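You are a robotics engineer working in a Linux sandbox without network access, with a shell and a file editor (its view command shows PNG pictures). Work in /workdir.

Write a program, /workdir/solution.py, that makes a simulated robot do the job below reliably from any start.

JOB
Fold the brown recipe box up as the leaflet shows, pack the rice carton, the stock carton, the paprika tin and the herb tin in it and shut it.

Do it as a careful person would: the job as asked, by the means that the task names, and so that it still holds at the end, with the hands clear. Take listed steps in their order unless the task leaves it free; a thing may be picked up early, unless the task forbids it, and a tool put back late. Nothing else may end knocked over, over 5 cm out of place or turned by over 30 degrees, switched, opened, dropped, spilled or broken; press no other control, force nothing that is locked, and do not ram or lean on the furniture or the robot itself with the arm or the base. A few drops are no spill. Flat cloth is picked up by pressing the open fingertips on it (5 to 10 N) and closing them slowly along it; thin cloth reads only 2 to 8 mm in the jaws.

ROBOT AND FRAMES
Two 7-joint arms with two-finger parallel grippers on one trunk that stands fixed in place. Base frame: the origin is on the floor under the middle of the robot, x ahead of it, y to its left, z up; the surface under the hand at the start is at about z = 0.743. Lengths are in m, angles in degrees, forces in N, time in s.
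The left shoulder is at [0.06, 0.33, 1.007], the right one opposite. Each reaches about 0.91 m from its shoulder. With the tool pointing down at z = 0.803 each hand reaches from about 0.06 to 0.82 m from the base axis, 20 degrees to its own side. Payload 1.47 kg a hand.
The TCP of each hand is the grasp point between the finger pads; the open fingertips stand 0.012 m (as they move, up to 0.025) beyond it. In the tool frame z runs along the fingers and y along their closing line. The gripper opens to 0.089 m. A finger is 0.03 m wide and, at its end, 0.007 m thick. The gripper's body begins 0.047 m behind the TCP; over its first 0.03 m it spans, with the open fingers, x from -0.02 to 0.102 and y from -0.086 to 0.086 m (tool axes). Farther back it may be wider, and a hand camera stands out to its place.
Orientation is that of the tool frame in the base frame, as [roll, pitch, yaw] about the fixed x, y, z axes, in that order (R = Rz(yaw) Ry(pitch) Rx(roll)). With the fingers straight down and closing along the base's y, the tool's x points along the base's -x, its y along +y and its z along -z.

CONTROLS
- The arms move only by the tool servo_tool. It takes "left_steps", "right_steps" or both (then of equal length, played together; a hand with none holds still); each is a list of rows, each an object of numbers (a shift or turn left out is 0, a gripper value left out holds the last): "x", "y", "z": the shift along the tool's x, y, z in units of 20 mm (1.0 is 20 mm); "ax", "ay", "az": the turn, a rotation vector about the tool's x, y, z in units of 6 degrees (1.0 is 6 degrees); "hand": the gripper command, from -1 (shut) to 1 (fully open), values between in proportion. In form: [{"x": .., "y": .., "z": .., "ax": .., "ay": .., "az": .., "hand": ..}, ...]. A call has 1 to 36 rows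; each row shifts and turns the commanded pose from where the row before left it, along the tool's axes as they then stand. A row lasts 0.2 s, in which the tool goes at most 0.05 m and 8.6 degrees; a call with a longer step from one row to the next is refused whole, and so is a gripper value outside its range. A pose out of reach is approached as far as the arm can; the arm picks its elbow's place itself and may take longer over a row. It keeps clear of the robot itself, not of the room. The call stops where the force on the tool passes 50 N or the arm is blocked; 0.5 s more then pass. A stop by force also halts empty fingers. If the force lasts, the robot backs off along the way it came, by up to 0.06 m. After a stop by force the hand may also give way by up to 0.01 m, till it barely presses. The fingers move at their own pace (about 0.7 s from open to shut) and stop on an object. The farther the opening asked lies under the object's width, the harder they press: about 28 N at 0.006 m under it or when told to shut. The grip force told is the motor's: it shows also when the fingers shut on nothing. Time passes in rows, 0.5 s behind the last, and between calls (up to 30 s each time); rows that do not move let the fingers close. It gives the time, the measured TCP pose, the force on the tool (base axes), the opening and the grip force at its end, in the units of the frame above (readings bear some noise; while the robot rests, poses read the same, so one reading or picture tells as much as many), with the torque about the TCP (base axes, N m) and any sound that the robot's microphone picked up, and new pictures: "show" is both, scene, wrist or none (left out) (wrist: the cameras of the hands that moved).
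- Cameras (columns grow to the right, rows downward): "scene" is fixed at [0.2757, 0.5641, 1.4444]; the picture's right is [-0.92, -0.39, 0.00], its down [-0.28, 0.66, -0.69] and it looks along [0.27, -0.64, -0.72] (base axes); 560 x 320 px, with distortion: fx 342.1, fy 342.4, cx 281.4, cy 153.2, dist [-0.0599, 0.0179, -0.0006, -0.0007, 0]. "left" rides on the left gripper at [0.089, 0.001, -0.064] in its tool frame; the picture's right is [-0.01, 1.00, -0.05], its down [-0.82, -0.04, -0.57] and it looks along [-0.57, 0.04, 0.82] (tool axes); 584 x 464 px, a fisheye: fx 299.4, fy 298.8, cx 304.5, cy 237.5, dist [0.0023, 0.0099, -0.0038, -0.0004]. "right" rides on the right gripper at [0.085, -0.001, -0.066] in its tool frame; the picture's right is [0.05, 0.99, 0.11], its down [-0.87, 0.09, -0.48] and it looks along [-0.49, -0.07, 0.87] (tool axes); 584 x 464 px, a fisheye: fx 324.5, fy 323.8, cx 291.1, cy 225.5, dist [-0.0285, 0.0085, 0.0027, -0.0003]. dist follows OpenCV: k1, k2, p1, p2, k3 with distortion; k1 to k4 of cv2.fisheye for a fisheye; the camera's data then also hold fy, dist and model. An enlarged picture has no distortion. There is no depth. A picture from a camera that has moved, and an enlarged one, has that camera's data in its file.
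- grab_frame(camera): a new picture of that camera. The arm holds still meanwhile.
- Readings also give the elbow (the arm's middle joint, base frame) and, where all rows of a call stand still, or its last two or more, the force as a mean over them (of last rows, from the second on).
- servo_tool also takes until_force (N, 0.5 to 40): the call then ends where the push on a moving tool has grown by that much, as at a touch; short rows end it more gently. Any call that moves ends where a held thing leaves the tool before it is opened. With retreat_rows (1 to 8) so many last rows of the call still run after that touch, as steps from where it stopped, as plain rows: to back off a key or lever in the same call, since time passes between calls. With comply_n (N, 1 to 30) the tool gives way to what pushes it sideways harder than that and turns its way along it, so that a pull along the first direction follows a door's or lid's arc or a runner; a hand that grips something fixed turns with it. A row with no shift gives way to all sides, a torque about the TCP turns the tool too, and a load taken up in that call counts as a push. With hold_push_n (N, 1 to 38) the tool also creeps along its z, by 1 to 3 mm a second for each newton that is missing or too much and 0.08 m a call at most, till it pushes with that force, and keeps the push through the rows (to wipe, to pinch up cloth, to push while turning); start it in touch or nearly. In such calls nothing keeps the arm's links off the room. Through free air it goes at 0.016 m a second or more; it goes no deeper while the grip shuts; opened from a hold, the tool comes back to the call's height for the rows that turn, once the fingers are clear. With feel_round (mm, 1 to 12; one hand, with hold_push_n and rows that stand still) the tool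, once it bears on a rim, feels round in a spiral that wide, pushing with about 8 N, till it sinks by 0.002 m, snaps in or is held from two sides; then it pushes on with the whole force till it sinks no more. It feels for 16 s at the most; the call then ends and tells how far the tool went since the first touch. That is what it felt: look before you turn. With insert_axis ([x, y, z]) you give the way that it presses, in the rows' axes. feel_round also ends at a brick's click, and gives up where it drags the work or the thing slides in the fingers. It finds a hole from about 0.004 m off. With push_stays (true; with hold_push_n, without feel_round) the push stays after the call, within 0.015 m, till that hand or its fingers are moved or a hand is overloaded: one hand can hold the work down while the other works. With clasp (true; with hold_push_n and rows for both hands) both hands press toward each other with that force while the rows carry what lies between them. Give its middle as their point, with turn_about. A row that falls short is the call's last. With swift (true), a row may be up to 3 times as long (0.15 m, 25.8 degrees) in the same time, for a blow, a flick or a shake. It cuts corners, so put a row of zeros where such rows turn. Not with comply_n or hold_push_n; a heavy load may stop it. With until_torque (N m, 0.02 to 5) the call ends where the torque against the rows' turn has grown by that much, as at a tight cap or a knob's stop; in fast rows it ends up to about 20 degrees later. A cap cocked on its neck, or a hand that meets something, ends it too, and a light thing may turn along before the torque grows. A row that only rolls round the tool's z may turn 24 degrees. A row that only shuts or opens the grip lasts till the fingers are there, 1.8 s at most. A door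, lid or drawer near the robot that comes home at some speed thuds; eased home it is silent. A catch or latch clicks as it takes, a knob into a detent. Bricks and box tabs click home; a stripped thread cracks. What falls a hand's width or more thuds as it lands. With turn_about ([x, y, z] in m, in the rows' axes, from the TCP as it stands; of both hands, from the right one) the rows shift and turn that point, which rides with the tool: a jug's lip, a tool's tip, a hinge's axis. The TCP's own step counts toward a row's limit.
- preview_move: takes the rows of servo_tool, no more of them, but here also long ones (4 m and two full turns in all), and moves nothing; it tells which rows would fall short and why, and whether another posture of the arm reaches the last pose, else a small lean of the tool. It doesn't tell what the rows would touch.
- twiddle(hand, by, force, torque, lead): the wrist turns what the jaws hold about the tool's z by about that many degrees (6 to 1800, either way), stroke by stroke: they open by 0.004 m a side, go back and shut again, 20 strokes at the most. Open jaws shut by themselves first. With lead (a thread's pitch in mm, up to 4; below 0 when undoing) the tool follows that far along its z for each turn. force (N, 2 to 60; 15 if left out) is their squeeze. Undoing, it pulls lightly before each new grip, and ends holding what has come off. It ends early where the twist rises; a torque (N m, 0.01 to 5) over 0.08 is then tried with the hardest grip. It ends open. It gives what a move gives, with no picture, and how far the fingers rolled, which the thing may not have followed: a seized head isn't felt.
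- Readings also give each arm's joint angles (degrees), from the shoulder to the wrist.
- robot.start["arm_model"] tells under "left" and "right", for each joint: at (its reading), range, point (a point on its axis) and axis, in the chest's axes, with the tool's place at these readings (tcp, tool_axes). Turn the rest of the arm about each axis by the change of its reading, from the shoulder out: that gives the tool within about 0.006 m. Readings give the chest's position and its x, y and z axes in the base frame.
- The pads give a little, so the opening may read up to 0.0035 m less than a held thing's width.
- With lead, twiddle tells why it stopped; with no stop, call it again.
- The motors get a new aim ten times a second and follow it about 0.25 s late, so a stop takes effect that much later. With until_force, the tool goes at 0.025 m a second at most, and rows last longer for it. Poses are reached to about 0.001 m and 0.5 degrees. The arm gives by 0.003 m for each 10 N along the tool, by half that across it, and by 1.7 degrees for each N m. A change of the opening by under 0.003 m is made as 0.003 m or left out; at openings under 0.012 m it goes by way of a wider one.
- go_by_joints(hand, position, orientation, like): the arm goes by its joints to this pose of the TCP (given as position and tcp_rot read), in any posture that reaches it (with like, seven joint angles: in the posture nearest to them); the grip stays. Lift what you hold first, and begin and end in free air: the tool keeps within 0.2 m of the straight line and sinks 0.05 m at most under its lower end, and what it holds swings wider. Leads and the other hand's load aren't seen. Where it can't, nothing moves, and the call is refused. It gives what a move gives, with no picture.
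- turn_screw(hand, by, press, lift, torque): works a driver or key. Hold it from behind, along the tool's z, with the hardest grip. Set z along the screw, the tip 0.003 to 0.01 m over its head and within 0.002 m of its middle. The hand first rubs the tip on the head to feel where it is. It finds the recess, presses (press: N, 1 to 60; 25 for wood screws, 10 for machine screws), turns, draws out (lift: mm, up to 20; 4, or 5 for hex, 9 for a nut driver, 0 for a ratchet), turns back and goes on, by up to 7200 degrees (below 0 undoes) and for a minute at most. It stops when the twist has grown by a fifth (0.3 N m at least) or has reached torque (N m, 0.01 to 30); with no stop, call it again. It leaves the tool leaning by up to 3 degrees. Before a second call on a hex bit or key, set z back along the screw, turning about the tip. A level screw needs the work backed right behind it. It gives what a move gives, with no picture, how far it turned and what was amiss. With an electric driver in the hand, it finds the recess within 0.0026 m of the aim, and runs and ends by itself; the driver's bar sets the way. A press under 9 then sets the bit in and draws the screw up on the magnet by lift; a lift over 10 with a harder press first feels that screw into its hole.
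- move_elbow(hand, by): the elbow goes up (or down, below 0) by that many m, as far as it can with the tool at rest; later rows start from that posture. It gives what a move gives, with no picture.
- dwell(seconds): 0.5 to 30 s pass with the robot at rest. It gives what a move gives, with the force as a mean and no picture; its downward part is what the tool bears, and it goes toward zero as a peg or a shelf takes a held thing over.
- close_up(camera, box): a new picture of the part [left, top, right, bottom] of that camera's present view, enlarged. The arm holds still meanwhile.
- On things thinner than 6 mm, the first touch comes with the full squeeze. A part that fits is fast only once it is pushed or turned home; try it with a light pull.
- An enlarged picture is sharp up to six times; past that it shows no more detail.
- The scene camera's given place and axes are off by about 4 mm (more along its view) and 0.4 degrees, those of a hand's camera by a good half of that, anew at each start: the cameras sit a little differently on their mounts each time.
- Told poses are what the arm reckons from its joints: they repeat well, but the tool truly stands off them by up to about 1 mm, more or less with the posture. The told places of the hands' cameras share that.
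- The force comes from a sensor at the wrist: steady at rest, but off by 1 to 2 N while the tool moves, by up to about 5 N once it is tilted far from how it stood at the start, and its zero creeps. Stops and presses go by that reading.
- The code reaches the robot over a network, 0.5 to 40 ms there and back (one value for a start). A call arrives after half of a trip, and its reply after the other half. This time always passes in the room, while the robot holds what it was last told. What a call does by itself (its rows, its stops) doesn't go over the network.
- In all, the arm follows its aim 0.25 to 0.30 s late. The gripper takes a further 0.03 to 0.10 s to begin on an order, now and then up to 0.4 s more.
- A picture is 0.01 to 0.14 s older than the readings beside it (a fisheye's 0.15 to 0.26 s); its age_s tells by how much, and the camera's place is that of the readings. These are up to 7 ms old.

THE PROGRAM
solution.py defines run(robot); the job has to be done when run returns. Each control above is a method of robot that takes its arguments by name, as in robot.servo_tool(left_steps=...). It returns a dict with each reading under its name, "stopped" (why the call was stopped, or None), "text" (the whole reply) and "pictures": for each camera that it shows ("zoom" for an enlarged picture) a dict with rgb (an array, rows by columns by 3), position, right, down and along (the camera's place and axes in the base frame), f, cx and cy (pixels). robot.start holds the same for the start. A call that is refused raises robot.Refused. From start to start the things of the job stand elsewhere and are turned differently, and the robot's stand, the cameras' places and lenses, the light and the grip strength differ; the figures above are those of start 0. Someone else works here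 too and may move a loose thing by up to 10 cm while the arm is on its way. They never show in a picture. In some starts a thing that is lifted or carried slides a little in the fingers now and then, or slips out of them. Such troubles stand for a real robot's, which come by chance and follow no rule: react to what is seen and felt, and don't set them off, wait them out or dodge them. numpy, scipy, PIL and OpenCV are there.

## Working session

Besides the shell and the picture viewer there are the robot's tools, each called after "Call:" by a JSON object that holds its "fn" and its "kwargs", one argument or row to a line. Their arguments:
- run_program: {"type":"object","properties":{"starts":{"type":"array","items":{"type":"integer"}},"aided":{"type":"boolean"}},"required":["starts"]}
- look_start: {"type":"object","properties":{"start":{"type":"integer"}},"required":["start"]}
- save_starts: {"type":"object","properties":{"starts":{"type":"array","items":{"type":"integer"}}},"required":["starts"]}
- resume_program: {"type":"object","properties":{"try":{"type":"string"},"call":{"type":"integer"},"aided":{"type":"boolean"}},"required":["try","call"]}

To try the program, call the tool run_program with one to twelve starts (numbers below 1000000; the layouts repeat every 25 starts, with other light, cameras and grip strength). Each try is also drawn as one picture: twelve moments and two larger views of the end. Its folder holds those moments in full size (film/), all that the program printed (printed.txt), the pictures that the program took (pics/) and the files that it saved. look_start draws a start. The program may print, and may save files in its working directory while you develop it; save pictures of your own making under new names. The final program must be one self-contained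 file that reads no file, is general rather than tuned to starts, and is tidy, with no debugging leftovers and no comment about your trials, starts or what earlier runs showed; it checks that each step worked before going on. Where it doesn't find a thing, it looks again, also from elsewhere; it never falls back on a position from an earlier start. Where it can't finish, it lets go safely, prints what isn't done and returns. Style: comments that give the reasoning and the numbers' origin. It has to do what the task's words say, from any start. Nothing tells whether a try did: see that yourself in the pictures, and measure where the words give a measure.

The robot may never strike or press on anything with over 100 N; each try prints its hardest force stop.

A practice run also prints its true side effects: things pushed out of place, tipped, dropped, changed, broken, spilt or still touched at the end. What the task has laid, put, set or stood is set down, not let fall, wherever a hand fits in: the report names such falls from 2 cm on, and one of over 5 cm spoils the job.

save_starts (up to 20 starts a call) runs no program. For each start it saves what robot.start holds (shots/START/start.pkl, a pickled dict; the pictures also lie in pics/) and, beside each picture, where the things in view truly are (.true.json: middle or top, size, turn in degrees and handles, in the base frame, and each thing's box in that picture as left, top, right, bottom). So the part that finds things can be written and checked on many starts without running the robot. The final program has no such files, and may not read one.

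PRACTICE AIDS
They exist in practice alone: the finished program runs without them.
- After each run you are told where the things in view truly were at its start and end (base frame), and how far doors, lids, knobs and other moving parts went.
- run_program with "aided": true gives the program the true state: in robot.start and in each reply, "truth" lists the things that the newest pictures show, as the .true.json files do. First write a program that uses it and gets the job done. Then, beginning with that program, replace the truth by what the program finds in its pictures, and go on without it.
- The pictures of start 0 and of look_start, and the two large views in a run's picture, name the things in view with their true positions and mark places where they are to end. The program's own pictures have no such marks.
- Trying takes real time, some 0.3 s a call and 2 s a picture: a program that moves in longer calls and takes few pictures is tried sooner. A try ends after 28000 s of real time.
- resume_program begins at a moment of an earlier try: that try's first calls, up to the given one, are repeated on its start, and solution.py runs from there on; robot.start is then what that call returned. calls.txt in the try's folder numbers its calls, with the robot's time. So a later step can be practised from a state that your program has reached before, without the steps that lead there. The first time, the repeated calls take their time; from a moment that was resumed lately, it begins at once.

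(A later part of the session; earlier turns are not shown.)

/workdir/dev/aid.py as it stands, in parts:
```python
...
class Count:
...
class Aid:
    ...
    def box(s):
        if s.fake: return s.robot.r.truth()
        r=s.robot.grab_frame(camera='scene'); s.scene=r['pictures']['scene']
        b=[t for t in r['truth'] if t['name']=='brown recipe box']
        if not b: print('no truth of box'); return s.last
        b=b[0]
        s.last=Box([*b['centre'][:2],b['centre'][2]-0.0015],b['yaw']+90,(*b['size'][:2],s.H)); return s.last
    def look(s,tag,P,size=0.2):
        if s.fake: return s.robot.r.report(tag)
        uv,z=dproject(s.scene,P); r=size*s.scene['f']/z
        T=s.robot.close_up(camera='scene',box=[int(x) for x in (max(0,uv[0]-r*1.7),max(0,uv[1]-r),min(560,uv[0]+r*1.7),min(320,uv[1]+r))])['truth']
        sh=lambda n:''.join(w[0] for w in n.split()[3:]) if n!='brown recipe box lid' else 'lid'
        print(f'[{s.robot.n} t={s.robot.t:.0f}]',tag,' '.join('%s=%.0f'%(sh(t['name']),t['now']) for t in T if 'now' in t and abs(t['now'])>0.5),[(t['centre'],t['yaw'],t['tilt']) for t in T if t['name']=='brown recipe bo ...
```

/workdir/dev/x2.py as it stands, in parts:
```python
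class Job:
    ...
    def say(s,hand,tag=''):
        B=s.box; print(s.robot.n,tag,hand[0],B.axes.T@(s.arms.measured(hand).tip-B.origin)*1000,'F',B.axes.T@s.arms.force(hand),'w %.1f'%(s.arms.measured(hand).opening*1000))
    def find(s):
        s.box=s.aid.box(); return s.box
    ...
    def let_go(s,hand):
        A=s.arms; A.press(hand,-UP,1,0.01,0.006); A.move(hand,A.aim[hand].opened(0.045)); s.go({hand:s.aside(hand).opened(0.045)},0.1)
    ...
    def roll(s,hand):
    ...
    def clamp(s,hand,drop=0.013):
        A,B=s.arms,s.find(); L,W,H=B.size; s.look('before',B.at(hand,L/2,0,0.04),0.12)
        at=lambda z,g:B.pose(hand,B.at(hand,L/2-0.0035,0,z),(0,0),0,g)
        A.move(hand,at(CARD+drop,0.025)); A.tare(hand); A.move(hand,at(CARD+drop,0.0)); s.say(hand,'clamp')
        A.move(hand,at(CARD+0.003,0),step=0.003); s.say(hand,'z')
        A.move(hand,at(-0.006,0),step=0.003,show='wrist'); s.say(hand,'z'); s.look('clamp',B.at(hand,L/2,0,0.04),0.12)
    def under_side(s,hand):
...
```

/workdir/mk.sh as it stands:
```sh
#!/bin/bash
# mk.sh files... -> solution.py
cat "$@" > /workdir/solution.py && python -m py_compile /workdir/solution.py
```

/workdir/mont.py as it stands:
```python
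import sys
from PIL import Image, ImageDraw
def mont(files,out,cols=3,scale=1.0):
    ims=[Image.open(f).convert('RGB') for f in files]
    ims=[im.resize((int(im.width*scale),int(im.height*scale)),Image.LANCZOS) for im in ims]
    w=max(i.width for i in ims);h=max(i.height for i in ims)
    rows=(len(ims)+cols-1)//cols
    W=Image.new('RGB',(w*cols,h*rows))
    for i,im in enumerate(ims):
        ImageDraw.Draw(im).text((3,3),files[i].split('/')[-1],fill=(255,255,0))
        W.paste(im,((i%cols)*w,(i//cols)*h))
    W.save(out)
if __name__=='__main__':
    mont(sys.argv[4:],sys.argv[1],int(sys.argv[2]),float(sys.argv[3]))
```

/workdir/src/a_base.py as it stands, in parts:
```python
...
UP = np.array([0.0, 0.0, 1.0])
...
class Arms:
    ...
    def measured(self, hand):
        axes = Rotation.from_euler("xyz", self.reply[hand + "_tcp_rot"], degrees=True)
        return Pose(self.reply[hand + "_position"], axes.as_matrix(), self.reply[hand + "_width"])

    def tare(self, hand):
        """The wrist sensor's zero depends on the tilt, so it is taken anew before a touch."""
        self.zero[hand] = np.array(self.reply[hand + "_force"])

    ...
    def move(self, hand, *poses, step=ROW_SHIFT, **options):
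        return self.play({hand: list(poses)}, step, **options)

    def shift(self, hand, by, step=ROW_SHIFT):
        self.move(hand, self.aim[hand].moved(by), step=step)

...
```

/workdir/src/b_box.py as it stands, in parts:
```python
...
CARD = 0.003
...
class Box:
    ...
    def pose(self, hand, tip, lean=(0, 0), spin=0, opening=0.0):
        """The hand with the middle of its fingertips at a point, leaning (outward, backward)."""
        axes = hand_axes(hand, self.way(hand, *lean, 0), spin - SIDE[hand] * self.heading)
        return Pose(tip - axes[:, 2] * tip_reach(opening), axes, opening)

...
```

```bash
cd /workdir && cat src/a_base.py && cat src/b_box.py
```

```text
import re

import cv2
import numpy as np
from scipy import ndimage, optimize
from scipy.spatial.transform import Rotation

HANDS = ("left", "right")
SIDE = {"left": -1, "right": 1}
OTHER = {"left": "right", "right": "left"}
UP = np.array([0.0, 0.0, 1.0])

# The gripper, from the robot's description.
OPEN = 0.089
FINGER_WIDTH = 0.031
FINGER_END = 0.0065
# A row may go 0.05 m and 8.6 degrees; a call has 36 rows at most.
ROW_SHIFT, ROW_TURN, CALL_ROWS, ROW_TIME = 0.045, 8.3, 36, 0.2


class Trouble(Exception):
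    """A step did not work and cannot be put right."""


# ---------------------------------------------------------------- geometry

def sin(degrees):
    return np.sin(np.radians(degrees))


def cos(degrees):
    return np.cos(np.radians(degrees))


def vec(*values):
    return np.array(values, float)


def unit(v):
    v = np.asarray(v, float)
    return v / np.linalg.norm(v, axis=-1, keepdims=True)


def turn(axis, degrees):
    return Rotation.from_rotvec(unit(axis) * np.radians(degrees)).as_matrix()


def wrap(degrees, period=360.0):
    return (degrees + period / 2) % period - period / 2


def sweep(first, last, step):
    """Values from first (left out) to last, no more than step apart."""
    return np.linspace(first, last, max(1, int(np.ceil(abs(last - first) / step))) + 1)[1:]


def tip_reach(opening):
    """How far the fingertips stand beyond the TCP. They swing on 55 mm links, which gives
    the 12 mm (open) to 25 mm of the robot's description."""
    return np.sqrt(0.055 ** 2 - (opening / 2 - 0.009) ** 2) - 0.030


class Pose:
    """A hand's TCP, its axes (as columns) and its opening, in the base frame."""

    def __init__(self, p, axes, opening):
        self.p, self.axes, self.opening = np.asarray(p, float), axes, opening

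    def moved(self, shift):
        return Pose(self.p + shift, self.axes, self.opening)

    def opened(self, opening):
        return Pose(self.p, self.axes, opening)

    def turned(self, point, axis, degrees):
        r = turn(axis, degrees)
        return Pose(point + r @ (self.p - point), r @ self.axes, self.opening)

    @property
    def tip(self):
        return self.p + self.axes[:, 2] * tip_reach(self.opening)

    def extent(self, direction):
        """How far the fingertips' corners stand out from their middle in a direction."""
        x, y, _ = np.abs(direction @ self.axes)
        return x * FINGER_WIDTH / 2 + y * (self.opening / 2 + FINGER_END)

    def backed(self, direction, gap=0.0):
        """Set back so that the leading corner, not the middle, is a gap short of the tip's place."""
        return self.moved(-direction * (self.extent(direction) + gap))


def hand_axes(hand, lean, spin):
    """Tool axes from a lean (the level direction in which the wrist lies from the fingertips,
    as long as the tilt in degrees) and a spin. At spin 0 the hand's camera is on the robot's
    side, at 90 toward the other hand; the last joint allows about 0 to 320 on both arms."""
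    tilt = Rotation.from_rotvec(np.radians([-lean[1], lean[0], 0.0])).as_matrix()
    return tilt @ turn(UP, -SIDE[hand] * spin) @ np.diag([-1.0, 1.0, -1.0])


def lean_and_spin(hand, axes):
    """The inverse of hand_axes."""
    wrist = -axes[:, 2]
    level = np.hypot(wrist[0], wrist[1])
    lean = wrist[:2] / max(level, 1e-9) * np.degrees(np.arctan2(level, wrist[2]))
    x = hand_axes(hand, lean, 0).T @ axes[:, 0]
    return lean, (SIDE[hand] * np.degrees(np.arctan2(x[1], x[0])) + 45) % 360 - 45


# ---------------------------------------------------------------- the arms

class Arms:
    """Moves the hands through absolute poses. Rows count from the commanded pose, not the
    measured one, so that pose is tracked here. Both hands get rows in every call, which keeps
    up the push of a hand that holds the work."""

    def __init__(self, robot):
        self.robot, self.reply = robot, robot.start
        self.aim = {hand: self.measured(hand) for hand in HANDS}
        self.zero = {hand: np.zeros(3) for hand in HANDS}
        self.heard, self.carrying = "", False

    def measured(self, hand):
        axes = Rotation.from_euler("xyz", self.reply[hand + "_tcp_rot"], degrees=True)
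        return Pose(self.reply[hand + "_position"], axes.as_matrix(), self.reply[hand + "_width"])

    def tare(self, hand):
        """The wrist sensor's zero depends on the tilt, so it is taken anew before a touch."""
        self.zero[hand] = np.array(self.reply[hand + "_force"])

    def force(self, hand):
        return np.array(self.reply[hand + "_force"]) - self.zero[hand]

    @staticmethod
    def _row(a, b):
        shift = a.axes.T @ (b.p - a.p) / 0.02
        twist = Rotation.from_matrix(a.axes.T @ b.axes).as_rotvec(degrees=True) / 6
        grip = np.clip(2 * b.opening / OPEN - 1, -1, 1)
        return dict(zip(("x", "y", "z", "ax", "ay", "az", "hand"), map(float, [*shift, *twist, grip])))

    def _fill(self, paths, step):
        """Both hands' paths, equally long and cut into pieces that fit a row."""
        filled = {hand: [self.aim[hand]] for hand in HANDS}
        for i in range(max(len(path) for path in paths.values())):
            legs, count = {}, 1
            for hand in HANDS:
                a = filled[hand][-1]
                b = paths[hand][i] if i < len(paths.get(hand, ())) else a
                twist = Rotation.from_matrix(a.axes.T @ b.axes).as_rotvec()
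                legs[hand] = a, b, twist
                count = max(count, int(np.ceil(np.linalg.norm(b.p - a.p) / step)),
                            int(np.ceil(np.degrees(np.linalg.norm(twist)) / ROW_TURN)))
            for hand, (a, b, twist) in legs.items():
                for t in np.arange(1, count + 1) / count:
                    filled[hand].append(Pose(a.p + t * (b.p - a.p),
                                             a.axes @ Rotation.from_rotvec(t * twist).as_matrix(),
                                             a.opening + t * (b.opening - a.opening)))
        return filled

    def play(self, paths, step=ROW_SHIFT, **options):
        """Runs {hand: [poses]} together. True if an until_force touch ended it."""
        while any(paths.values()):
            filled = self._fill(paths, step)
            rows = {hand + "_steps": [self._row(a, b) for a, b in zip(poses, poses[1:CALL_ROWS + 1])]
                    for hand, poses in filled.items()}
            self.reply = self.robot.servo_tool(**rows, **options)
            self.heard += str(self.reply.get("heard", ""))
            stopped, text = self.reply["stopped"], self.reply["text"]
            row = re.search(r"stopped in row (\d+)", text)
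            done = int(row.group(1)) if row else len(rows["left_steps"])
            short = [hand for hand in HANDS if hand + " hand out of reach" in text]
            for hand, poses in filled.items():
                lost = stopped or hand in short
                self.aim[hand] = self.measured(hand).opened(poses[done].opening) if lost else poses[done]
            # The robot also stops when a flap that slides between the open fingers leaves one of them.
            false_alarm = stopped and "left the tool" in stopped and not self.carrying
            if stopped and not false_alarm and "until_force" in options:
                return True
            if short or (stopped and not false_alarm):
                raise Trouble(stopped or f"the {short[0]} hand fell short of its aim")
            paths = {hand: poses[done + (not stopped):] for hand, poses in filled.items()}
        return False

    def move(self, hand, *poses, step=ROW_SHIFT, **options):
        return self.play({hand: list(poses)}, step, **options)

    def shift(self, hand, by, step=ROW_SHIFT):
        self.move(hand, self.aim[hand].moved(by), step=step)

    def wait(self, seconds):
        self.move("left", *[self.aim["left"]] * max(1, round(seconds / ROW_TIME)))

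    def route(self, hand, goal, height, start=None):
        """Poses that go up to a fingertip height, over and down to the goal. Lean and spin change
        on the way over, so the last joint always turns the way that it can. A hand that leans
        toward its own shoulder lines up with the forearm, where the wrist flips; so the way to
        and from a lean toward the robot bulges toward the other arm."""
        start = start or self.aim[hand]
        a, b = (pose.tip + UP * max(0.0, height - pose.tip[2]) for pose in (start, goal))
        (lean_a, spin_a), (lean_b, spin_b) = (lean_and_spin(hand, pose.axes) for pose in (start, goal))
        around = any(lean[0] < -12 and SIDE[hand] * lean[1] > -12 for lean in (lean_a, lean_b))
        bulge = vec(0, SIDE[hand] * 15) * (around and np.linalg.norm(lean_b - lean_a) > 15)
        swing = np.hypot(spin_b - spin_a, np.linalg.norm(lean_b - lean_a) + 2 * np.linalg.norm(bulge))
        count = int(max(np.linalg.norm(b - a) / ROW_SHIFT, swing / ROW_TURN) * 1.1) + 1
        poses = [start.moved(a - start.tip)]
        for t in np.arange(1, count + 1) / count:
            lean = lean_a + t * (lean_b - lean_a) + 4 * t * (1 - t) * bulge
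            axes = hand_axes(hand, lean, spin_a + t * (spin_b - spin_a))
            poses.append(Pose(a + t * (b - a) - axes[:, 2] * tip_reach(goal.opening), axes, goal.opening))
        return poses + [goal]

    def reseat(self, hand, pose):
        """Goes to a pose in the posture that all later moves count on: elbow up and a little
        outward, wrist not flipped, last joint far from its ends."""
        orientation = Rotation.from_matrix(pose.axes).as_euler("xyz", degrees=True)
        self.reply = self.robot.go_by_joints(hand=hand, position=pose.p.tolist(), orientation=orientation.tolist(),
                                             like=[20, -15, -5, 130, -2, 62, -78])
        self.aim[hand] = pose.opened(self.aim[hand].opening)

    def press(self, hand, direction, newtons, travel, step=0.0015):
        """Advances in small steps until the hand pushes with that force; False if it has gone
        the travel without. Arm and fingers together give about 1 mm for 2.2 N."""
        gone = 0.0
        for _ in range(int(travel / step) + 6):
            missing = newtons + self.force(hand) @ direction
            if abs(missing) < 0.15 * newtons + 0.3:
                return True
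            if gone >= travel:
                break
            advance = np.clip(missing / 2200, -step, step)
            self.shift(hand, direction * advance)
            gone += advance
        return -self.force(hand) @ direction > 0.5 * newtons


# ---------------------------------------------------------------- the box

CARD = 0.003


def cut_pattern(length, width, height):
    """The flat blank that the leaflet draws, for a box of that size. Coordinates: u along the
    box's length to the right, v from the front wall toward the lid, from the floor's middle.
    Gives {panel: (parent, a point of its crease, the way it points from there, outline)}.
    The allowances are the die's: one card thickness for each layer that a panel has to pass."""
    a, b = length / 2, width / 2
    ear, lid = a - 0.0035, a - 0.0112
    rim = b + height
    nose = rim + width - 0.003
    ear_end, wing, tuck = ear + b - 0.0045, 0.85 * height, 0.9 * height
    inner, inner_end = a + height + 0.007, a + 2 * height + 0.0057

    def both(half):
        return half + [(-u, v) for u, v in half[::-1]]

    panels = {
        "floor": (None, (0, 0), (0, 1), both([(a, -b), (a, b)])),
        "front": ("floor", (0, -b), (0, -1), both([(ear, -rim), (ear, -b)])),
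        "back": ("floor", (0, b), (0, 1), both([(ear, b), (ear, rim)])),
        "lid": ("back", (0, rim), (0, 1), both([(lid, rim), (lid, nose)])),
        "tuck": ("lid", (0, nose), (0, 1), both([
            (lid - 0.003, nose), (lid - 0.004, nose + tuck - 0.02),
            (lid - 0.010, nose + tuck - 0.006), (lid - 0.024, nose + tuck)])),
    }
    for hand, s in SIDE.items():
        half = {
            "outer": ("floor", a, [(a, -b - 0.001), (a + height, -b - 0.001),
                                   (a + height, b + 0.001), (a, b + 0.001)]),
            "top": (hand + " outer", a + height, [(a + height, 0.0025 - b), (inner, 0.0025 - b),
                                                  (inner, b - 0.0025), (a + height, b - 0.0025)]),
            "inner": (hand + " top", inner, [(inner, 0.0025 - b), (inner_end, 0.006 - b),
                                             (inner_end, b - 0.006), (inner, b - 0.0025)]),
            "wing": ("lid", lid, [(lid, rim + 0.003), (lid + 0.15 * wing, rim + 0.0045),
                                  (lid + 0.45 * wing, rim + 0.11 * width),
                                  (lid + 0.72 * wing, rim + 0.24 * width),
                                  (lid + wing, rim + 0.44 * width), (lid + wing, nose - 0.027),
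                                  (lid, nose - 0.008)]),
        }
        for wall, t in (("front", -1), ("back", 1)):
            outline = [(ear, b + 0.0035), (ear_end, b + 0.003), (ear_end, rim - 0.018),
                       (ear + 0.6 * (ear_end - ear), rim - 0.0045), (ear, rim - 0.002)]
            half[wall + " ear"] = (wall, ear, [(u, t * v) for u, v in outline[::t]])
        for name, (parent, crease, outline) in half.items():
            panels[f"{hand} {name}"] = (parent, (s * crease, 0), (s, 0), [(s * u, v) for u, v in outline[::s]])
    return panels


class Box:
    """Where the box lies, how large it is and how far each crease is folded (degrees).
    Its origin is on the table under the floor's middle; at heading 0 the lid points along x."""

    def __init__(self, origin, heading, size, folds=None):
        self.origin, self.heading = np.array(origin, float), float(heading)
        self.length, self.width, self.height = self.size = tuple(size)
        self.folds = dict(folds or {})

    @property
    def axes(self):
        return turn(UP, self.heading - 90)

    def way(self, hand, out, back, up):
        """A direction, with the first coordinate counted toward that hand's own side."""
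        return self.axes @ vec(SIDE[hand] * out, back, up)

    def at(self, hand, out, back, up):
        return self.origin + self.way(hand, out, back, up)

    def pose(self, hand, tip, lean=(0, 0), spin=0, opening=0.0):
        """The hand with the middle of its fingertips at a point, leaning (outward, backward)."""
        axes = hand_axes(hand, self.way(hand, *lean, 0), spin - SIDE[hand] * self.heading)
        return Pose(tip - axes[:, 2] * tip_reach(opening), axes, opening)

    def panels(self):
        """{panel: (outline of its middle plane, normal of its inner face)} in the base frame."""
        frames, placed = {None: (self.axes, self.origin + UP * CARD / 2)}, {}
        for name, (parent, crease, way, outline) in cut_pattern(*self.size).items():
            r, t = frames[parent]
            fold = turn((way[1], -way[0], 0), self.folds.get(name, 0.0))
            crease = vec(*crease, 0)
            r, t = frames[name] = r @ fold, t + r @ (crease - fold @ crease)
            placed[name] = np.array(outline) @ r[:, :2].T + t, r[:, 2]
        return placed
```

```bash
cd /workdir && cat dev/aid.py dev/x2.py dev/r3.py dev/r4.py; ls runs/036_start24 runs/036_start24/pics
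```

```text
# ---- dev aids
np.set_printoptions(precision=1, suppress=True, linewidth=200)
def dproject(p,P):
    d=np.asarray(P,float)-p['position']; x,y,z=d@p['right'],d@p['down'],d@p['along']
    return np.array([p['f']*x/z+p['cx'],p['f']*y/z+p['cy']]),z
class Count:
    def __init__(s,r): s.r=r; s.n=0; s.start=r.start; s.Refused=r.Refused; s.t=0
    def __getattr__(s,k):
        f=getattr(s.r,k)
        def g(*a,**kw):
            s.n+=1; r=f(*a,**kw); s.t=r.get('time_s',s.t)
            if 'left_joint angles' in r and type(s.r).__name__!='Fake':
                import pickle
                with open('log.pkl','ab') as o: pickle.dump((s.n,k,kw,{x:v for x,v in r.items() if x!='pictures'}),o)
            if k=='servo_tool':
                ex=[l for l in r['text'].split('\n') if l and not l.startswith(('time','left_','right_','chest','left joints','right joints')) and 'as was asked' not in l]
                ek=[x for x in r if not x.startswith(('time','left','right','chest','stopped','text','pictures','truth'))]
                if ex or ek: print('   #',s.n,ex,ek,r.get('left_joint angles'),r.get('right_joint angles'))
            return r
        return g
class Aid:
    def __init__(s,robot,H=0.063): s.robot=robot; s.H=H; s.scene=None; s.fake=type(robot.r).__name__=='Fake'
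    def box(s):
        if s.fake: return s.robot.r.truth()
        r=s.robot.grab_frame(camera='scene'); s.scene=r['pictures']['scene']
        b=[t for t in r['truth'] if t['name']=='brown recipe box']
        if not b: print('no truth of box'); return s.last
        b=b[0]
        s.last=Box([*b['centre'][:2],b['centre'][2]-0.0015],b['yaw']+90,(*b['size'][:2],s.H)); return s.last
    def look(s,tag,P,size=0.2):
        if s.fake: return s.robot.r.report(tag)
        uv,z=dproject(s.scene,P); r=size*s.scene['f']/z
        T=s.robot.close_up(camera='scene',box=[int(x) for x in (max(0,uv[0]-r*1.7),max(0,uv[1]-r),min(560,uv[0]+r*1.7),min(320,uv[1]+r))])['truth']
        sh=lambda n:''.join(w[0] for w in n.split()[3:]) if n!='brown recipe box lid' else 'lid'
        print(f'[{s.robot.n} t={s.robot.t:.0f}]',tag,' '.join('%s=%.0f'%(sh(t['name']),t['now']) for t in T if 'now' in t and abs(t['now'])>0.5),[(t['centre'],t['yaw'],t['tilt']) for t in T if t['name']=='brown recipe box'])
class Job:
    def __init__(s, robot):
        s.robot=robot; s.arms=Arms(robot); s.aid=Aid(robot); s.box=s.aid.box(); s.look=s.aid.look
    def say(s,hand,tag=''):
        B=s.box; print(s.robot.n,tag,hand[0],B.axes.T@(s.arms.measured(hand).tip-B.origin)*1000,'F',B.axes.T@s.arms.force(hand),'w %.1f'%(s.arms.measured(hand).opening*1000))
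    def find(s):
        s.box=s.aid.box(); return s.box
    def hover(s,hand,out,back,lean,spin,up=CARD):
        return s.box.pose(hand,s.box.at(hand,out,back,up),lean,spin).backed(-UP,0.004)
    def go(s,goals,height):
        s.arms.play({h:s.arms.route(h,g,s.box.origin[2]+height) for h,g in goals.items()})
        for h in goals: s.arms.tare(h)
    def home(s,hand):
        return Pose(vec(0.45,-SIDE[hand]*0.27,0.97),hand_axes(hand,(0,0),90),0.0)
    def aside(s,hand,spin=90):
        return s.box.pose(hand,s.box.at(hand,0.2,-0.03,0.12),(0,0),spin)
    def slide(s,target,heading):
        A,B=s.arms,s.box
        s.go({h:s.hover(h,B.length/2+B.height/2,0,(0,0),40) for h in HANDS},0.1)
        for h in HANDS: A.press(h,-UP,14,0.015,0.006)
        A.play({h:[A.aim[h].turned(B.origin,UP,t*(heading-B.heading)+1e-9).moved(t*(target-B.origin)) for t in sweep(0,1,0.1)] for h in HANDS})
        A.play({h:[A.aim[h].moved(UP*0.02)] for h in HANDS})
        s.find(); print('slid',s.box.origin*1000,s.box.heading,'target',target*1000)
    def back_wall(s,hand,hold=25):
        A,B=s.arms,s.box; L,W,H=B.size; other=OTHER[hand]
        wing=L/2-0.0112+0.85*H; r=H+0.62*W
        def under(a):
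            p=B.pose(hand,B.at(hand,wing-0.04,W/2+r*cos(a),r*sin(a)),(72,0),100)
            return p.backed(B.way(hand,0,-sin(a),cos(a)))
        out=B.way(hand,0.06,0,0)
        s.go({other:s.hover(other,0.03,-W/2-H+0.009-FINGER_WIDTH/2,(0,0),0),hand:under(28).moved(out)},0.06)
        A.shift(other,-UP*0.019,step=0.003); s.say(other,'seesaw'); s.look('seesaw',B.origin,0.25)
        A.move(hand,under(28)); A.shift(other,UP*0.03,step=0.005)
        s.go({other:s.hover(other,0.03,-0.034,(0,-46),25,0.025)},0.05)
        A.shift(other,-UP*0.024,step=0.008); A.press(other,-UP,32,0.025,0.008); s.say(other,'hold'); s.look('hold',B.origin,0.25)
        A.move(hand,*[under(b) for b in sweep(28,138,7)]); s.say(hand,'138'); s.look('138',B.origin,0.2)
        for i in range(hold//15): A.wait(14); s.say(hand,'held')
        A.move(hand,*[under(b) for b in sweep(138,65,8)],under(65).moved(out)); s.look('back',B.origin,0.2)
        s.go({other:s.aside(other,20),hand:s.aside(hand)},0.06)
    def front_wall(s,hand,hold=25):
        A,B=s.arms,s.find(); L,W,H=B.size; other=OTHER[hand]
        def below(a):
            """the wall's edge rests on the fingers' narrow side, and slides toward the tip"""
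            r=np.interp(a,(60,110),(H,H-0.012)); depth=np.interp(a,(0,60,110),(0.030,0.016,0.0))
            p=B.pose(hand,B.at(hand,0.055,-W/2-r*cos(a)-CARD/2*sin(a),CARD/2+r*sin(a)-CARD/2*cos(a)),(-5,-28),0)
            return p.moved(p.axes@vec(FINGER_WIDTH/2,0,depth))
        s.go({other:s.hover(other,0.06,0.005,(20,0),270),hand:below(0).moved(B.way(hand,0,-0.025,0))},0.05)
        A.press(other,-UP,30,0.02,0.008)
        A.move(hand,below(0).moved(B.way(hand,0,-0.004,0))); A.press(hand,B.axes[:,1],2.0,0.01,0.002); s.say(hand,'edge')
        off=A.aim[hand].p-below(0).p; print('off',off*1000); a0=0
        for a in (20,60,110,134):
            A.move(hand,*[below(b).moved(off) for b in sweep(a0,a,8)]); a0=a; s.say(hand,str(a)); s.look(str(a),B.at(hand,0,-W/2,0.03),0.13)
        back=[below(b).moved(off) for b in sweep(134,110,8)]; back+=[back[-1].moved(B.way(hand,0,-d,0)) for d in sweep(0,0.05,0.01)]
        for i in range(hold//30):
            A.wait(28); s.say(hand,'held')
            A.move(hand,*back); s.look('rest',B.at(hand,0,-W/2,0.03),0.13)
            A.move(hand,*back[::-1],below(134).moved(off))
        A.move(hand,*back)
        s.go({other:s.aside(other,180),hand:s.aside(hand)},0.1); s.look('front',B.origin,0.2)
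    def grip(s,hand):
        A,B=s.arms,s.find(); L,W,H=B.size
        p=B.pose(hand,B.at(hand,L/2-0.06,-W/2,H-0.03),(0,0),270,0.0)
        s.go({hand:p.moved(B.way(hand,0,-0.008,0)).opened(0.045)},0.1)
        A.move(hand,p.opened(0.02),p); A.wait(0.4); s.say(hand,'pinch')
        A.press(hand,-UP,10,0.008,0.004); s.say(hand,'down')
    def let_go(s,hand):
        A=s.arms; A.press(hand,-UP,1,0.01,0.006); A.move(hand,A.aim[hand].opened(0.045)); s.go({hand:s.aside(hand).opened(0.045)},0.1)
    def ears(s,hand):
        A,B=s.arms,s.find(); L,W,H=B.size
        def behind(t,a,r=0.047,h=0.032):
            wall=72 if t>0 else 90
            up=B.way(hand,0,t*cos(wall),sin(wall)); inward=B.way(hand,0,-t*sin(wall),cos(wall)); out=B.way(hand,1,0,0)
            p=B.at(hand,L/2-0.0035,t*W/2,CARD/2)+h*up+r*(out*cos(a)+inward*sin(a)); k=max(0,t)
            return B.pose(hand,p,(48+4*k,-12*k),90).backed(inward*cos(a)-out*sin(a),CARD/2)
        o=B.way(hand,0.05,0,0)
        s.go({hand:behind(-1,-20).moved(o)},0.10)
        for t in (-1,1):
            top=162 if t<0 else 148
            A.move(hand,behind(t,-20).moved(o),*[behind(t,a) for a in sweep(-35,top,15)])
            A.wait(15 if t>0 else 1)
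            A.move(hand,*[behind(t,a) for a in sweep(top,50,20)],behind(t,50).moved(o))
        s.look('ears',B.at(hand,L/2,0,0.03),0.12)
    def rise(s,hand,a):
        B=s.box; L,W,H=B.size; k=np.clip((88-a)/45,0,1)
        r=H+0.007+np.interp(a,(20,60),(H-0.013,0.45*H))
        p=B.pose(hand,B.at(hand,L/2+r*cos(a)+FINGER_END*(1-k),-0.045*k,CARD/2+r*sin(a)),(48*k,0),90*k)
        return p.backed(B.way(hand,-sin(a),0,cos(a)),CARD/2)
    def lift_side(s,hand,front):
        A,B=s.arms,s.find(); L,W,H=B.size; other=OTHER[hand]; o=B.way(hand,1,0,0); low=s.rise(hand,14)
        s.go({hand:low.moved(o*0.055+UP*0.02)},0.04)
        down=A.aim[other]; A.press(other,-UP,1,0.01,0.006); level=A.aim[other]; u=B.axes[:,0]
        tip=lambda k:level.turned(B.at(hand,0,-W/2,0),u,(90-front)*k).turned(B.at(hand,0,W/2,0),u,-32*k)
        A.move(other,*[tip(k) for k in sweep(0,1,0.12)])
        A.move(hand,low.moved(o*0.035),low)
        A.play({other:[tip(k) for k in sweep(1,0,0.12)]+[down]}); s.say(other,'set')
        A.move(hand,*[s.rise(hand,b) for b in sweep(14,90,6)]); s.say(hand,'up')
    def brace(s,hand):
        A,B=s.arms,s.find(); L,W,H=B.size
        on=lambda v,z:B.pose(hand,B.at(hand,L/2+0.008,0.002,z),(0,0),270,2*(v-FINGER_END))
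        wide=min(OPEN/2+FINGER_END,0.375*W)
        s.go({hand:on(wide,H+0.018)},0.1)
        A.move(hand,on(wide,H+0.0015),on(0.013,H-0.015),step=0.002); s.say(hand,'brace')
        A.press(hand,-UP,10,0.006,0.003); s.say(hand,'pressed'); s.look('pressed',B.at(hand,L/2,0,0.04),0.12)
    def roll(s,hand):
        A,B=s.arms,s.box; L,W,H=B.size; hinge=B.at(hand,L/2,0,CARD/2); o=B.way(hand,1,0,0)
        def spot(a,d):
            return hinge+UP*H+0.007*B.way(hand,-sin(a/2),0,cos(a/2))+d*B.way(hand,-sin(a),0,cos(a))+CARD/2*B.way(hand,cos(a),0,sin(a))
        def shut(a):
            return B.pose(hand,spot(a,H*np.interp(a,(40,80),(0.47,0.74)))+o*FINGER_END*np.interp(a,(20,45),(2,1)),(0,0),0,0.0)
        def astride(a):
            q=spot(a,np.interp(a,(80,150),(0.74*H-0.006,0.034)))+UP*FINGER_END*max(0,cos(a))
            g=(hinge-q)@o+CARD/2+np.interp(a,(90,120),(0.005,0.0))
            return B.pose(hand,q+o*g/2,(0,0),0,g)
        A.move(hand,*[shut(b) for b in sweep(0,80,8)]); s.say(hand,'80')
        if np.linalg.norm(A.force(hand))<1.3: raise Trouble('no side')
        A.move(hand,astride(80),step=0.004); a0=80
        for a in (120,150,180):
            A.move(hand,*[astride(b) for b in sweep(a0,a,6)],show='wrist'); a0=a; s.say(hand,str(a)); s.look(str(a),hinge+UP*0.04,0.1)
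            if np.linalg.norm(A.force(hand))>15:
                if np.linalg.norm(A.force(hand))>15: raise Trouble('jam')
        else:
            A.move(hand,A.aim[hand].opened(0.0)); s.say(hand,'shut'); s.look('shut',hinge+UP*0.04,0.1)
    def first_side(s,hand):
        A=s.arms; other=OTHER[hand]
        A.move(hand,*[s.rise(hand,a) for a in sweep(90,42,6)])
        A.press(other,-UP,1,0.01,0.006); A.move(other,A.aim[other].opened(0.045)); A.shift(other,UP*0.07)
        s.brace(other); s.find()
        A.move(hand,*[s.rise(hand,a) for a in sweep(42,90,6)]); s.roll(hand)
        A.shift(other,UP*0.06,step=0.01)
    def nudge(s,hand):
        A,B=s.arms,s.find(); L,W,H=B.size
        def at(a,g):
            return B.pose(hand,B.at(hand,L/2-0.002,W/2-0.06*cos(50-a),0.06*sin(50-a)-0.018),(0,0),0,g)
        s.go({hand:at(0,0.025)},0.1); A.move(hand,at(0,0))
        A.move(hand,*[at(a,0) for a in (7,14,21,15,9)],step=0.004); s.say(hand,'nudged'); A.move(hand,at(9,0.025))
    def clamp(s,hand,drop=0.013):
        A,B=s.arms,s.find(); L,W,H=B.size; s.look('before',B.at(hand,L/2,0,0.04),0.12)
        at=lambda z,g:B.pose(hand,B.at(hand,L/2-0.0035,0,z),(0,0),0,g)
        A.move(hand,at(CARD+drop,0.025)); A.tare(hand); A.move(hand,at(CARD+drop,0.0)); s.say(hand,'clamp')
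        A.move(hand,at(CARD+0.003,0),step=0.003); s.say(hand,'z')
        A.move(hand,at(-0.006,0),step=0.003,show='wrist'); s.say(hand,'z'); s.look('clamp',B.at(hand,L/2,0,0.04),0.12)
    def under_side(s,hand):
        A,B=s.arms,s.find(); L,W,H=B.size; other=OTHER[hand]; o=B.way(hand,1,0,0); low=s.rise(hand,14)
        s.go({hand:low.moved(o*0.035+UP*0.02)},0.1)
        level=A.measured(other).opened(0.0)
        A.move(other,level.turned(B.at(other,L/2,0,0),B.axes[:,1],SIDE[other]*4).moved(UP*0.02),step=0.005); s.look('lifted',B.origin,0.2)
        A.move(hand,low.moved(o*0.025),low)
        A.move(other,level,step=0.005); A.press(other,-UP,10,0.008,0.004); s.say(other,'set')
        A.move(hand,*[s.rise(hand,b) for b in sweep(14,90,6)]); s.say(hand,'up')
def run(robot):
    robot=Count(robot); J=Job(robot); A=J.arms
    for h in HANDS: A.reseat(h,J.home(h)); print(A.reply[h+'_joint angles'],A.reply[h+'_position'])
    J.slide(vec(0.404+J.box.width/2+J.box.height-0.045-0.005,0,J.box.origin[2]),0.0)
    n=1 if J.aid.fake else 3
    J.back_wall('left',30*n); J.front_wall('right',30*n)
    J.grip('left'); J.ears('right'); J.go({'right':J.aside('right')},0.1); J.let_go('left')
    J.grip('right'); J.ears('left'); J.side('left',76)
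def run(robot):
    robot=Count(robot); J=Job(robot); A=J.arms
    A.aim['right']=A.aim['right'].opened(0.0).moved(-UP*0.003); A.zero['right']=np.array(A.reply['right_force'])-UP*8
    A.shift('left',J.box.way('left',0.0,-0.05,0))
    J.nudge('left'); J.let_go('right'); J.clamp('left')
    J.under_side('right'); J.roll('right')
    J.let_go('left'); J.under_side('left'); J.roll('left'); J.let_go('left'); J.let_go('right'); J.look('end',J.box.origin,0.15)
runs/036_start24:
calls.txt
film
film.png
log.pkl
pics
printed.txt
solution.py

runs/036_start24/pics:
167_scene.json
167_scene.png
169_scene.json
169_scene.png
184_scene.json
184_scene.png
185_zoom.json
185_zoom.png
189_left.json
189_left.png
189_right.json
189_right.png
190_zoom.json
190_zoom.png
191_scene.json
191_scene.png
194_zoom.json
194_zoom.png
202_left.json
202_left.png
202_right.json
202_right.png
203_zoom.json
203_zoom.png
```

```bash
cd /workdir && python mont.py v/a.png 2 1.0 runs/036_start24/pics/202_right.png runs/036_start24/pics/202_left.png runs/036_start24/pics/203_zoom.png runs/036_start24/pics/190_zoom.png; cat runs/036_start24/printed.txt
```

```text
6 nudged l [-101.9   23.6   21.3] F [-0.8  0.6  1. ] w 3.2
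[18 t=389] before lbe=84 lfe=90 llw=3 bw=74 fw=71 rfe=90 [([0.511, -0.004, 0.74], -85.0, 0)]
20 clamp l [-100.2   -0.5   16.4] F [0.7 0.2 0.1] w 2.7
21 z l [-97.7   0.7  13.2] F [ 0.7 -3.7 11.7] w 3.2
22 z l [-98.3   1.2   2.9] F [-1.1 -4.4 15.8] w 3.2
[23 t=394] clamp lbe=91 lfe=91 bw=86 fw=83 llw=3 [([0.512, -0.005, 0.74], -85.0, 0)]
[27 t=398] lifted lbe=91 lfe=91 bw=86 fw=83 llw=3 [([0.511, -0.005, 0.768], -86.0, 4)]
31 set l [-98.7   1.6   3.1] F [-2.4 -2.6 10. ] w 3.2
32 up r [119.4  -0.3  99.3] F [ 0.9 -0.1  0.5] w 0.0
33 80 r [60.4 -0.3 79.6] F [ 1.5 -0.4  1.9] w 0.0
35 120 r [85.1  0.3 62.6] F [ 1.8 -7.1 20.4] w 42.0
[36 t=414] 120 rwt=78 riw=20 lbe=91 lfe=91 row=90 rfe=96 rbe=90 [([0.513, -0.006, 0.74], -86.0, 0)]
Traceback (most recent call last):
  File "solution.py", line 514, in run
    J.under_side('right'); J.roll('right')
                           ~~~~~~^^^^^^^^^
  File "solution.py", line 479, in roll
    if np.linalg.norm(A.force(hand))>15: raise Trouble('jam')
                                         ^^^^^^^^^^^^^^^^^^^^
<run_path>.Trouble: jam
```

View /workdir/v/a.png

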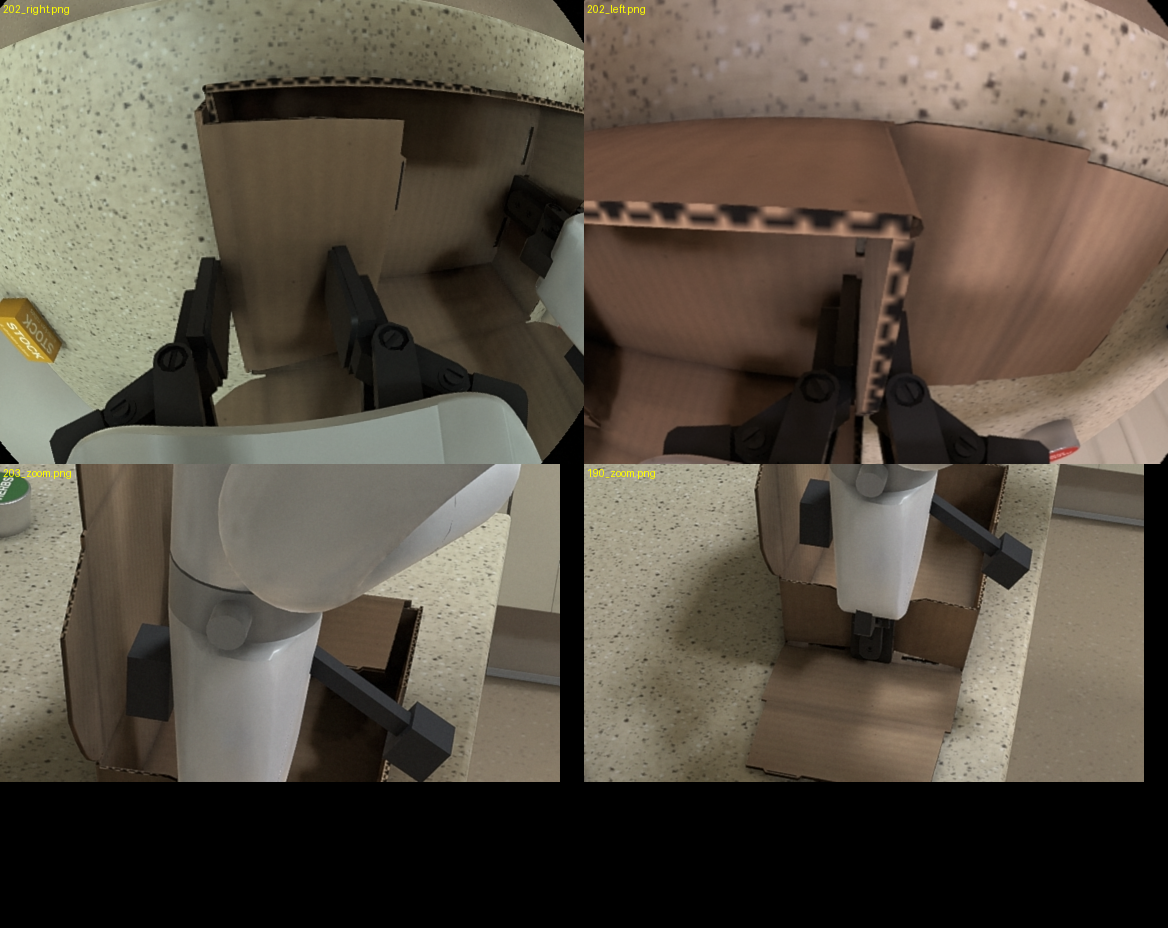

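```bash
cd /workdir && sed -n 140,166p runs/036_start24/calls.txt; python - <<'E'
import re
s=open('dev/x2.py').read()
a=s.index("    def clamp("); b=s.index("    def under_side(")
s=s[:a]+'''    def clamp(s,hand,drop=0.022):
        A,B=s.arms,s.find(); L,W,H=B.size; s.look('before',B.at(hand,L/2,0,0.04),0.12)
        at=lambda z,g:B.pose(hand,B.at(hand,L/2-0.0035,0,z),(0,0),0,g)
        A.move(hand,at(CARD+drop,0.025)); A.tare(hand); A.move(hand,at(CARD+drop,0.0)); s.say(hand,'clamp')
        A.move(hand,at(CARD+0.003,0),step=0.003); s.say(hand,'z'); s.look('clamp',B.at(hand,L/2,0,0.04),0.12)
        A.move(hand,at(-0.008,0),step=0.003,show='wrist'); s.say(hand,'z'); s.look('clamp',B.at(hand,L/2,0,0.04),0.12)
        low=A.measured(hand).p[2]
        for i in range(6):
            miss=low+0.002-A.measured(hand).p[2]
            if miss<0.0004: break
            A.shift(hand,UP*miss*1.3); s.say(hand,'back')
        s.look('clamp',B.at(hand,L/2,0,0.04),0.12)
'''+s[b:]
open('dev/x2.py','w').write(s)
E
cat > dev/r4.py <<'E'
def run(robot):
    robot=Count(robot); J=Job(robot); A=J.arms
    J.clamp('left')
    J.under_side('right'); J.roll('right')
    J.let_go('left'); J.under_side('left'); J.roll('left'); J.let_go('left'); J.let_go('right'); J.look('end',J.box.origin,0.15)
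E
./mk.sh src/a_base.py src/b_box.py dev/aid.py dev/x2.py dev/r4.py
```

```text
140 378.7 s servo_tool
141 379.5 s servo_tool
142 380.2 s servo_tool
143 381.0 s servo_tool
144 381.8 s servo_tool
145 382.9 s servo_tool
146 388.9 s servo_tool
147 388.9 s grab_frame
148 389.0 s close_up
149 389.8 s servo_tool
150 390.9 s servo_tool
151 392.3 s servo_tool
152 393.9 s servo_tool
153 393.9 s close_up
154 394.0 s grab_frame
155 396.6 s servo_tool
156 398.3 s servo_tool
157 398.4 s close_up
158 399.3 s servo_tool
159 401.0 s servo_tool
160 401.8 s servo_tool
161 402.5 s servo_tool
162 407.3 s servo_tool
163 409.9 s servo_tool
164 411.8 s servo_tool
165 413.8 s servo_tool
166 413.9 s close_up
```

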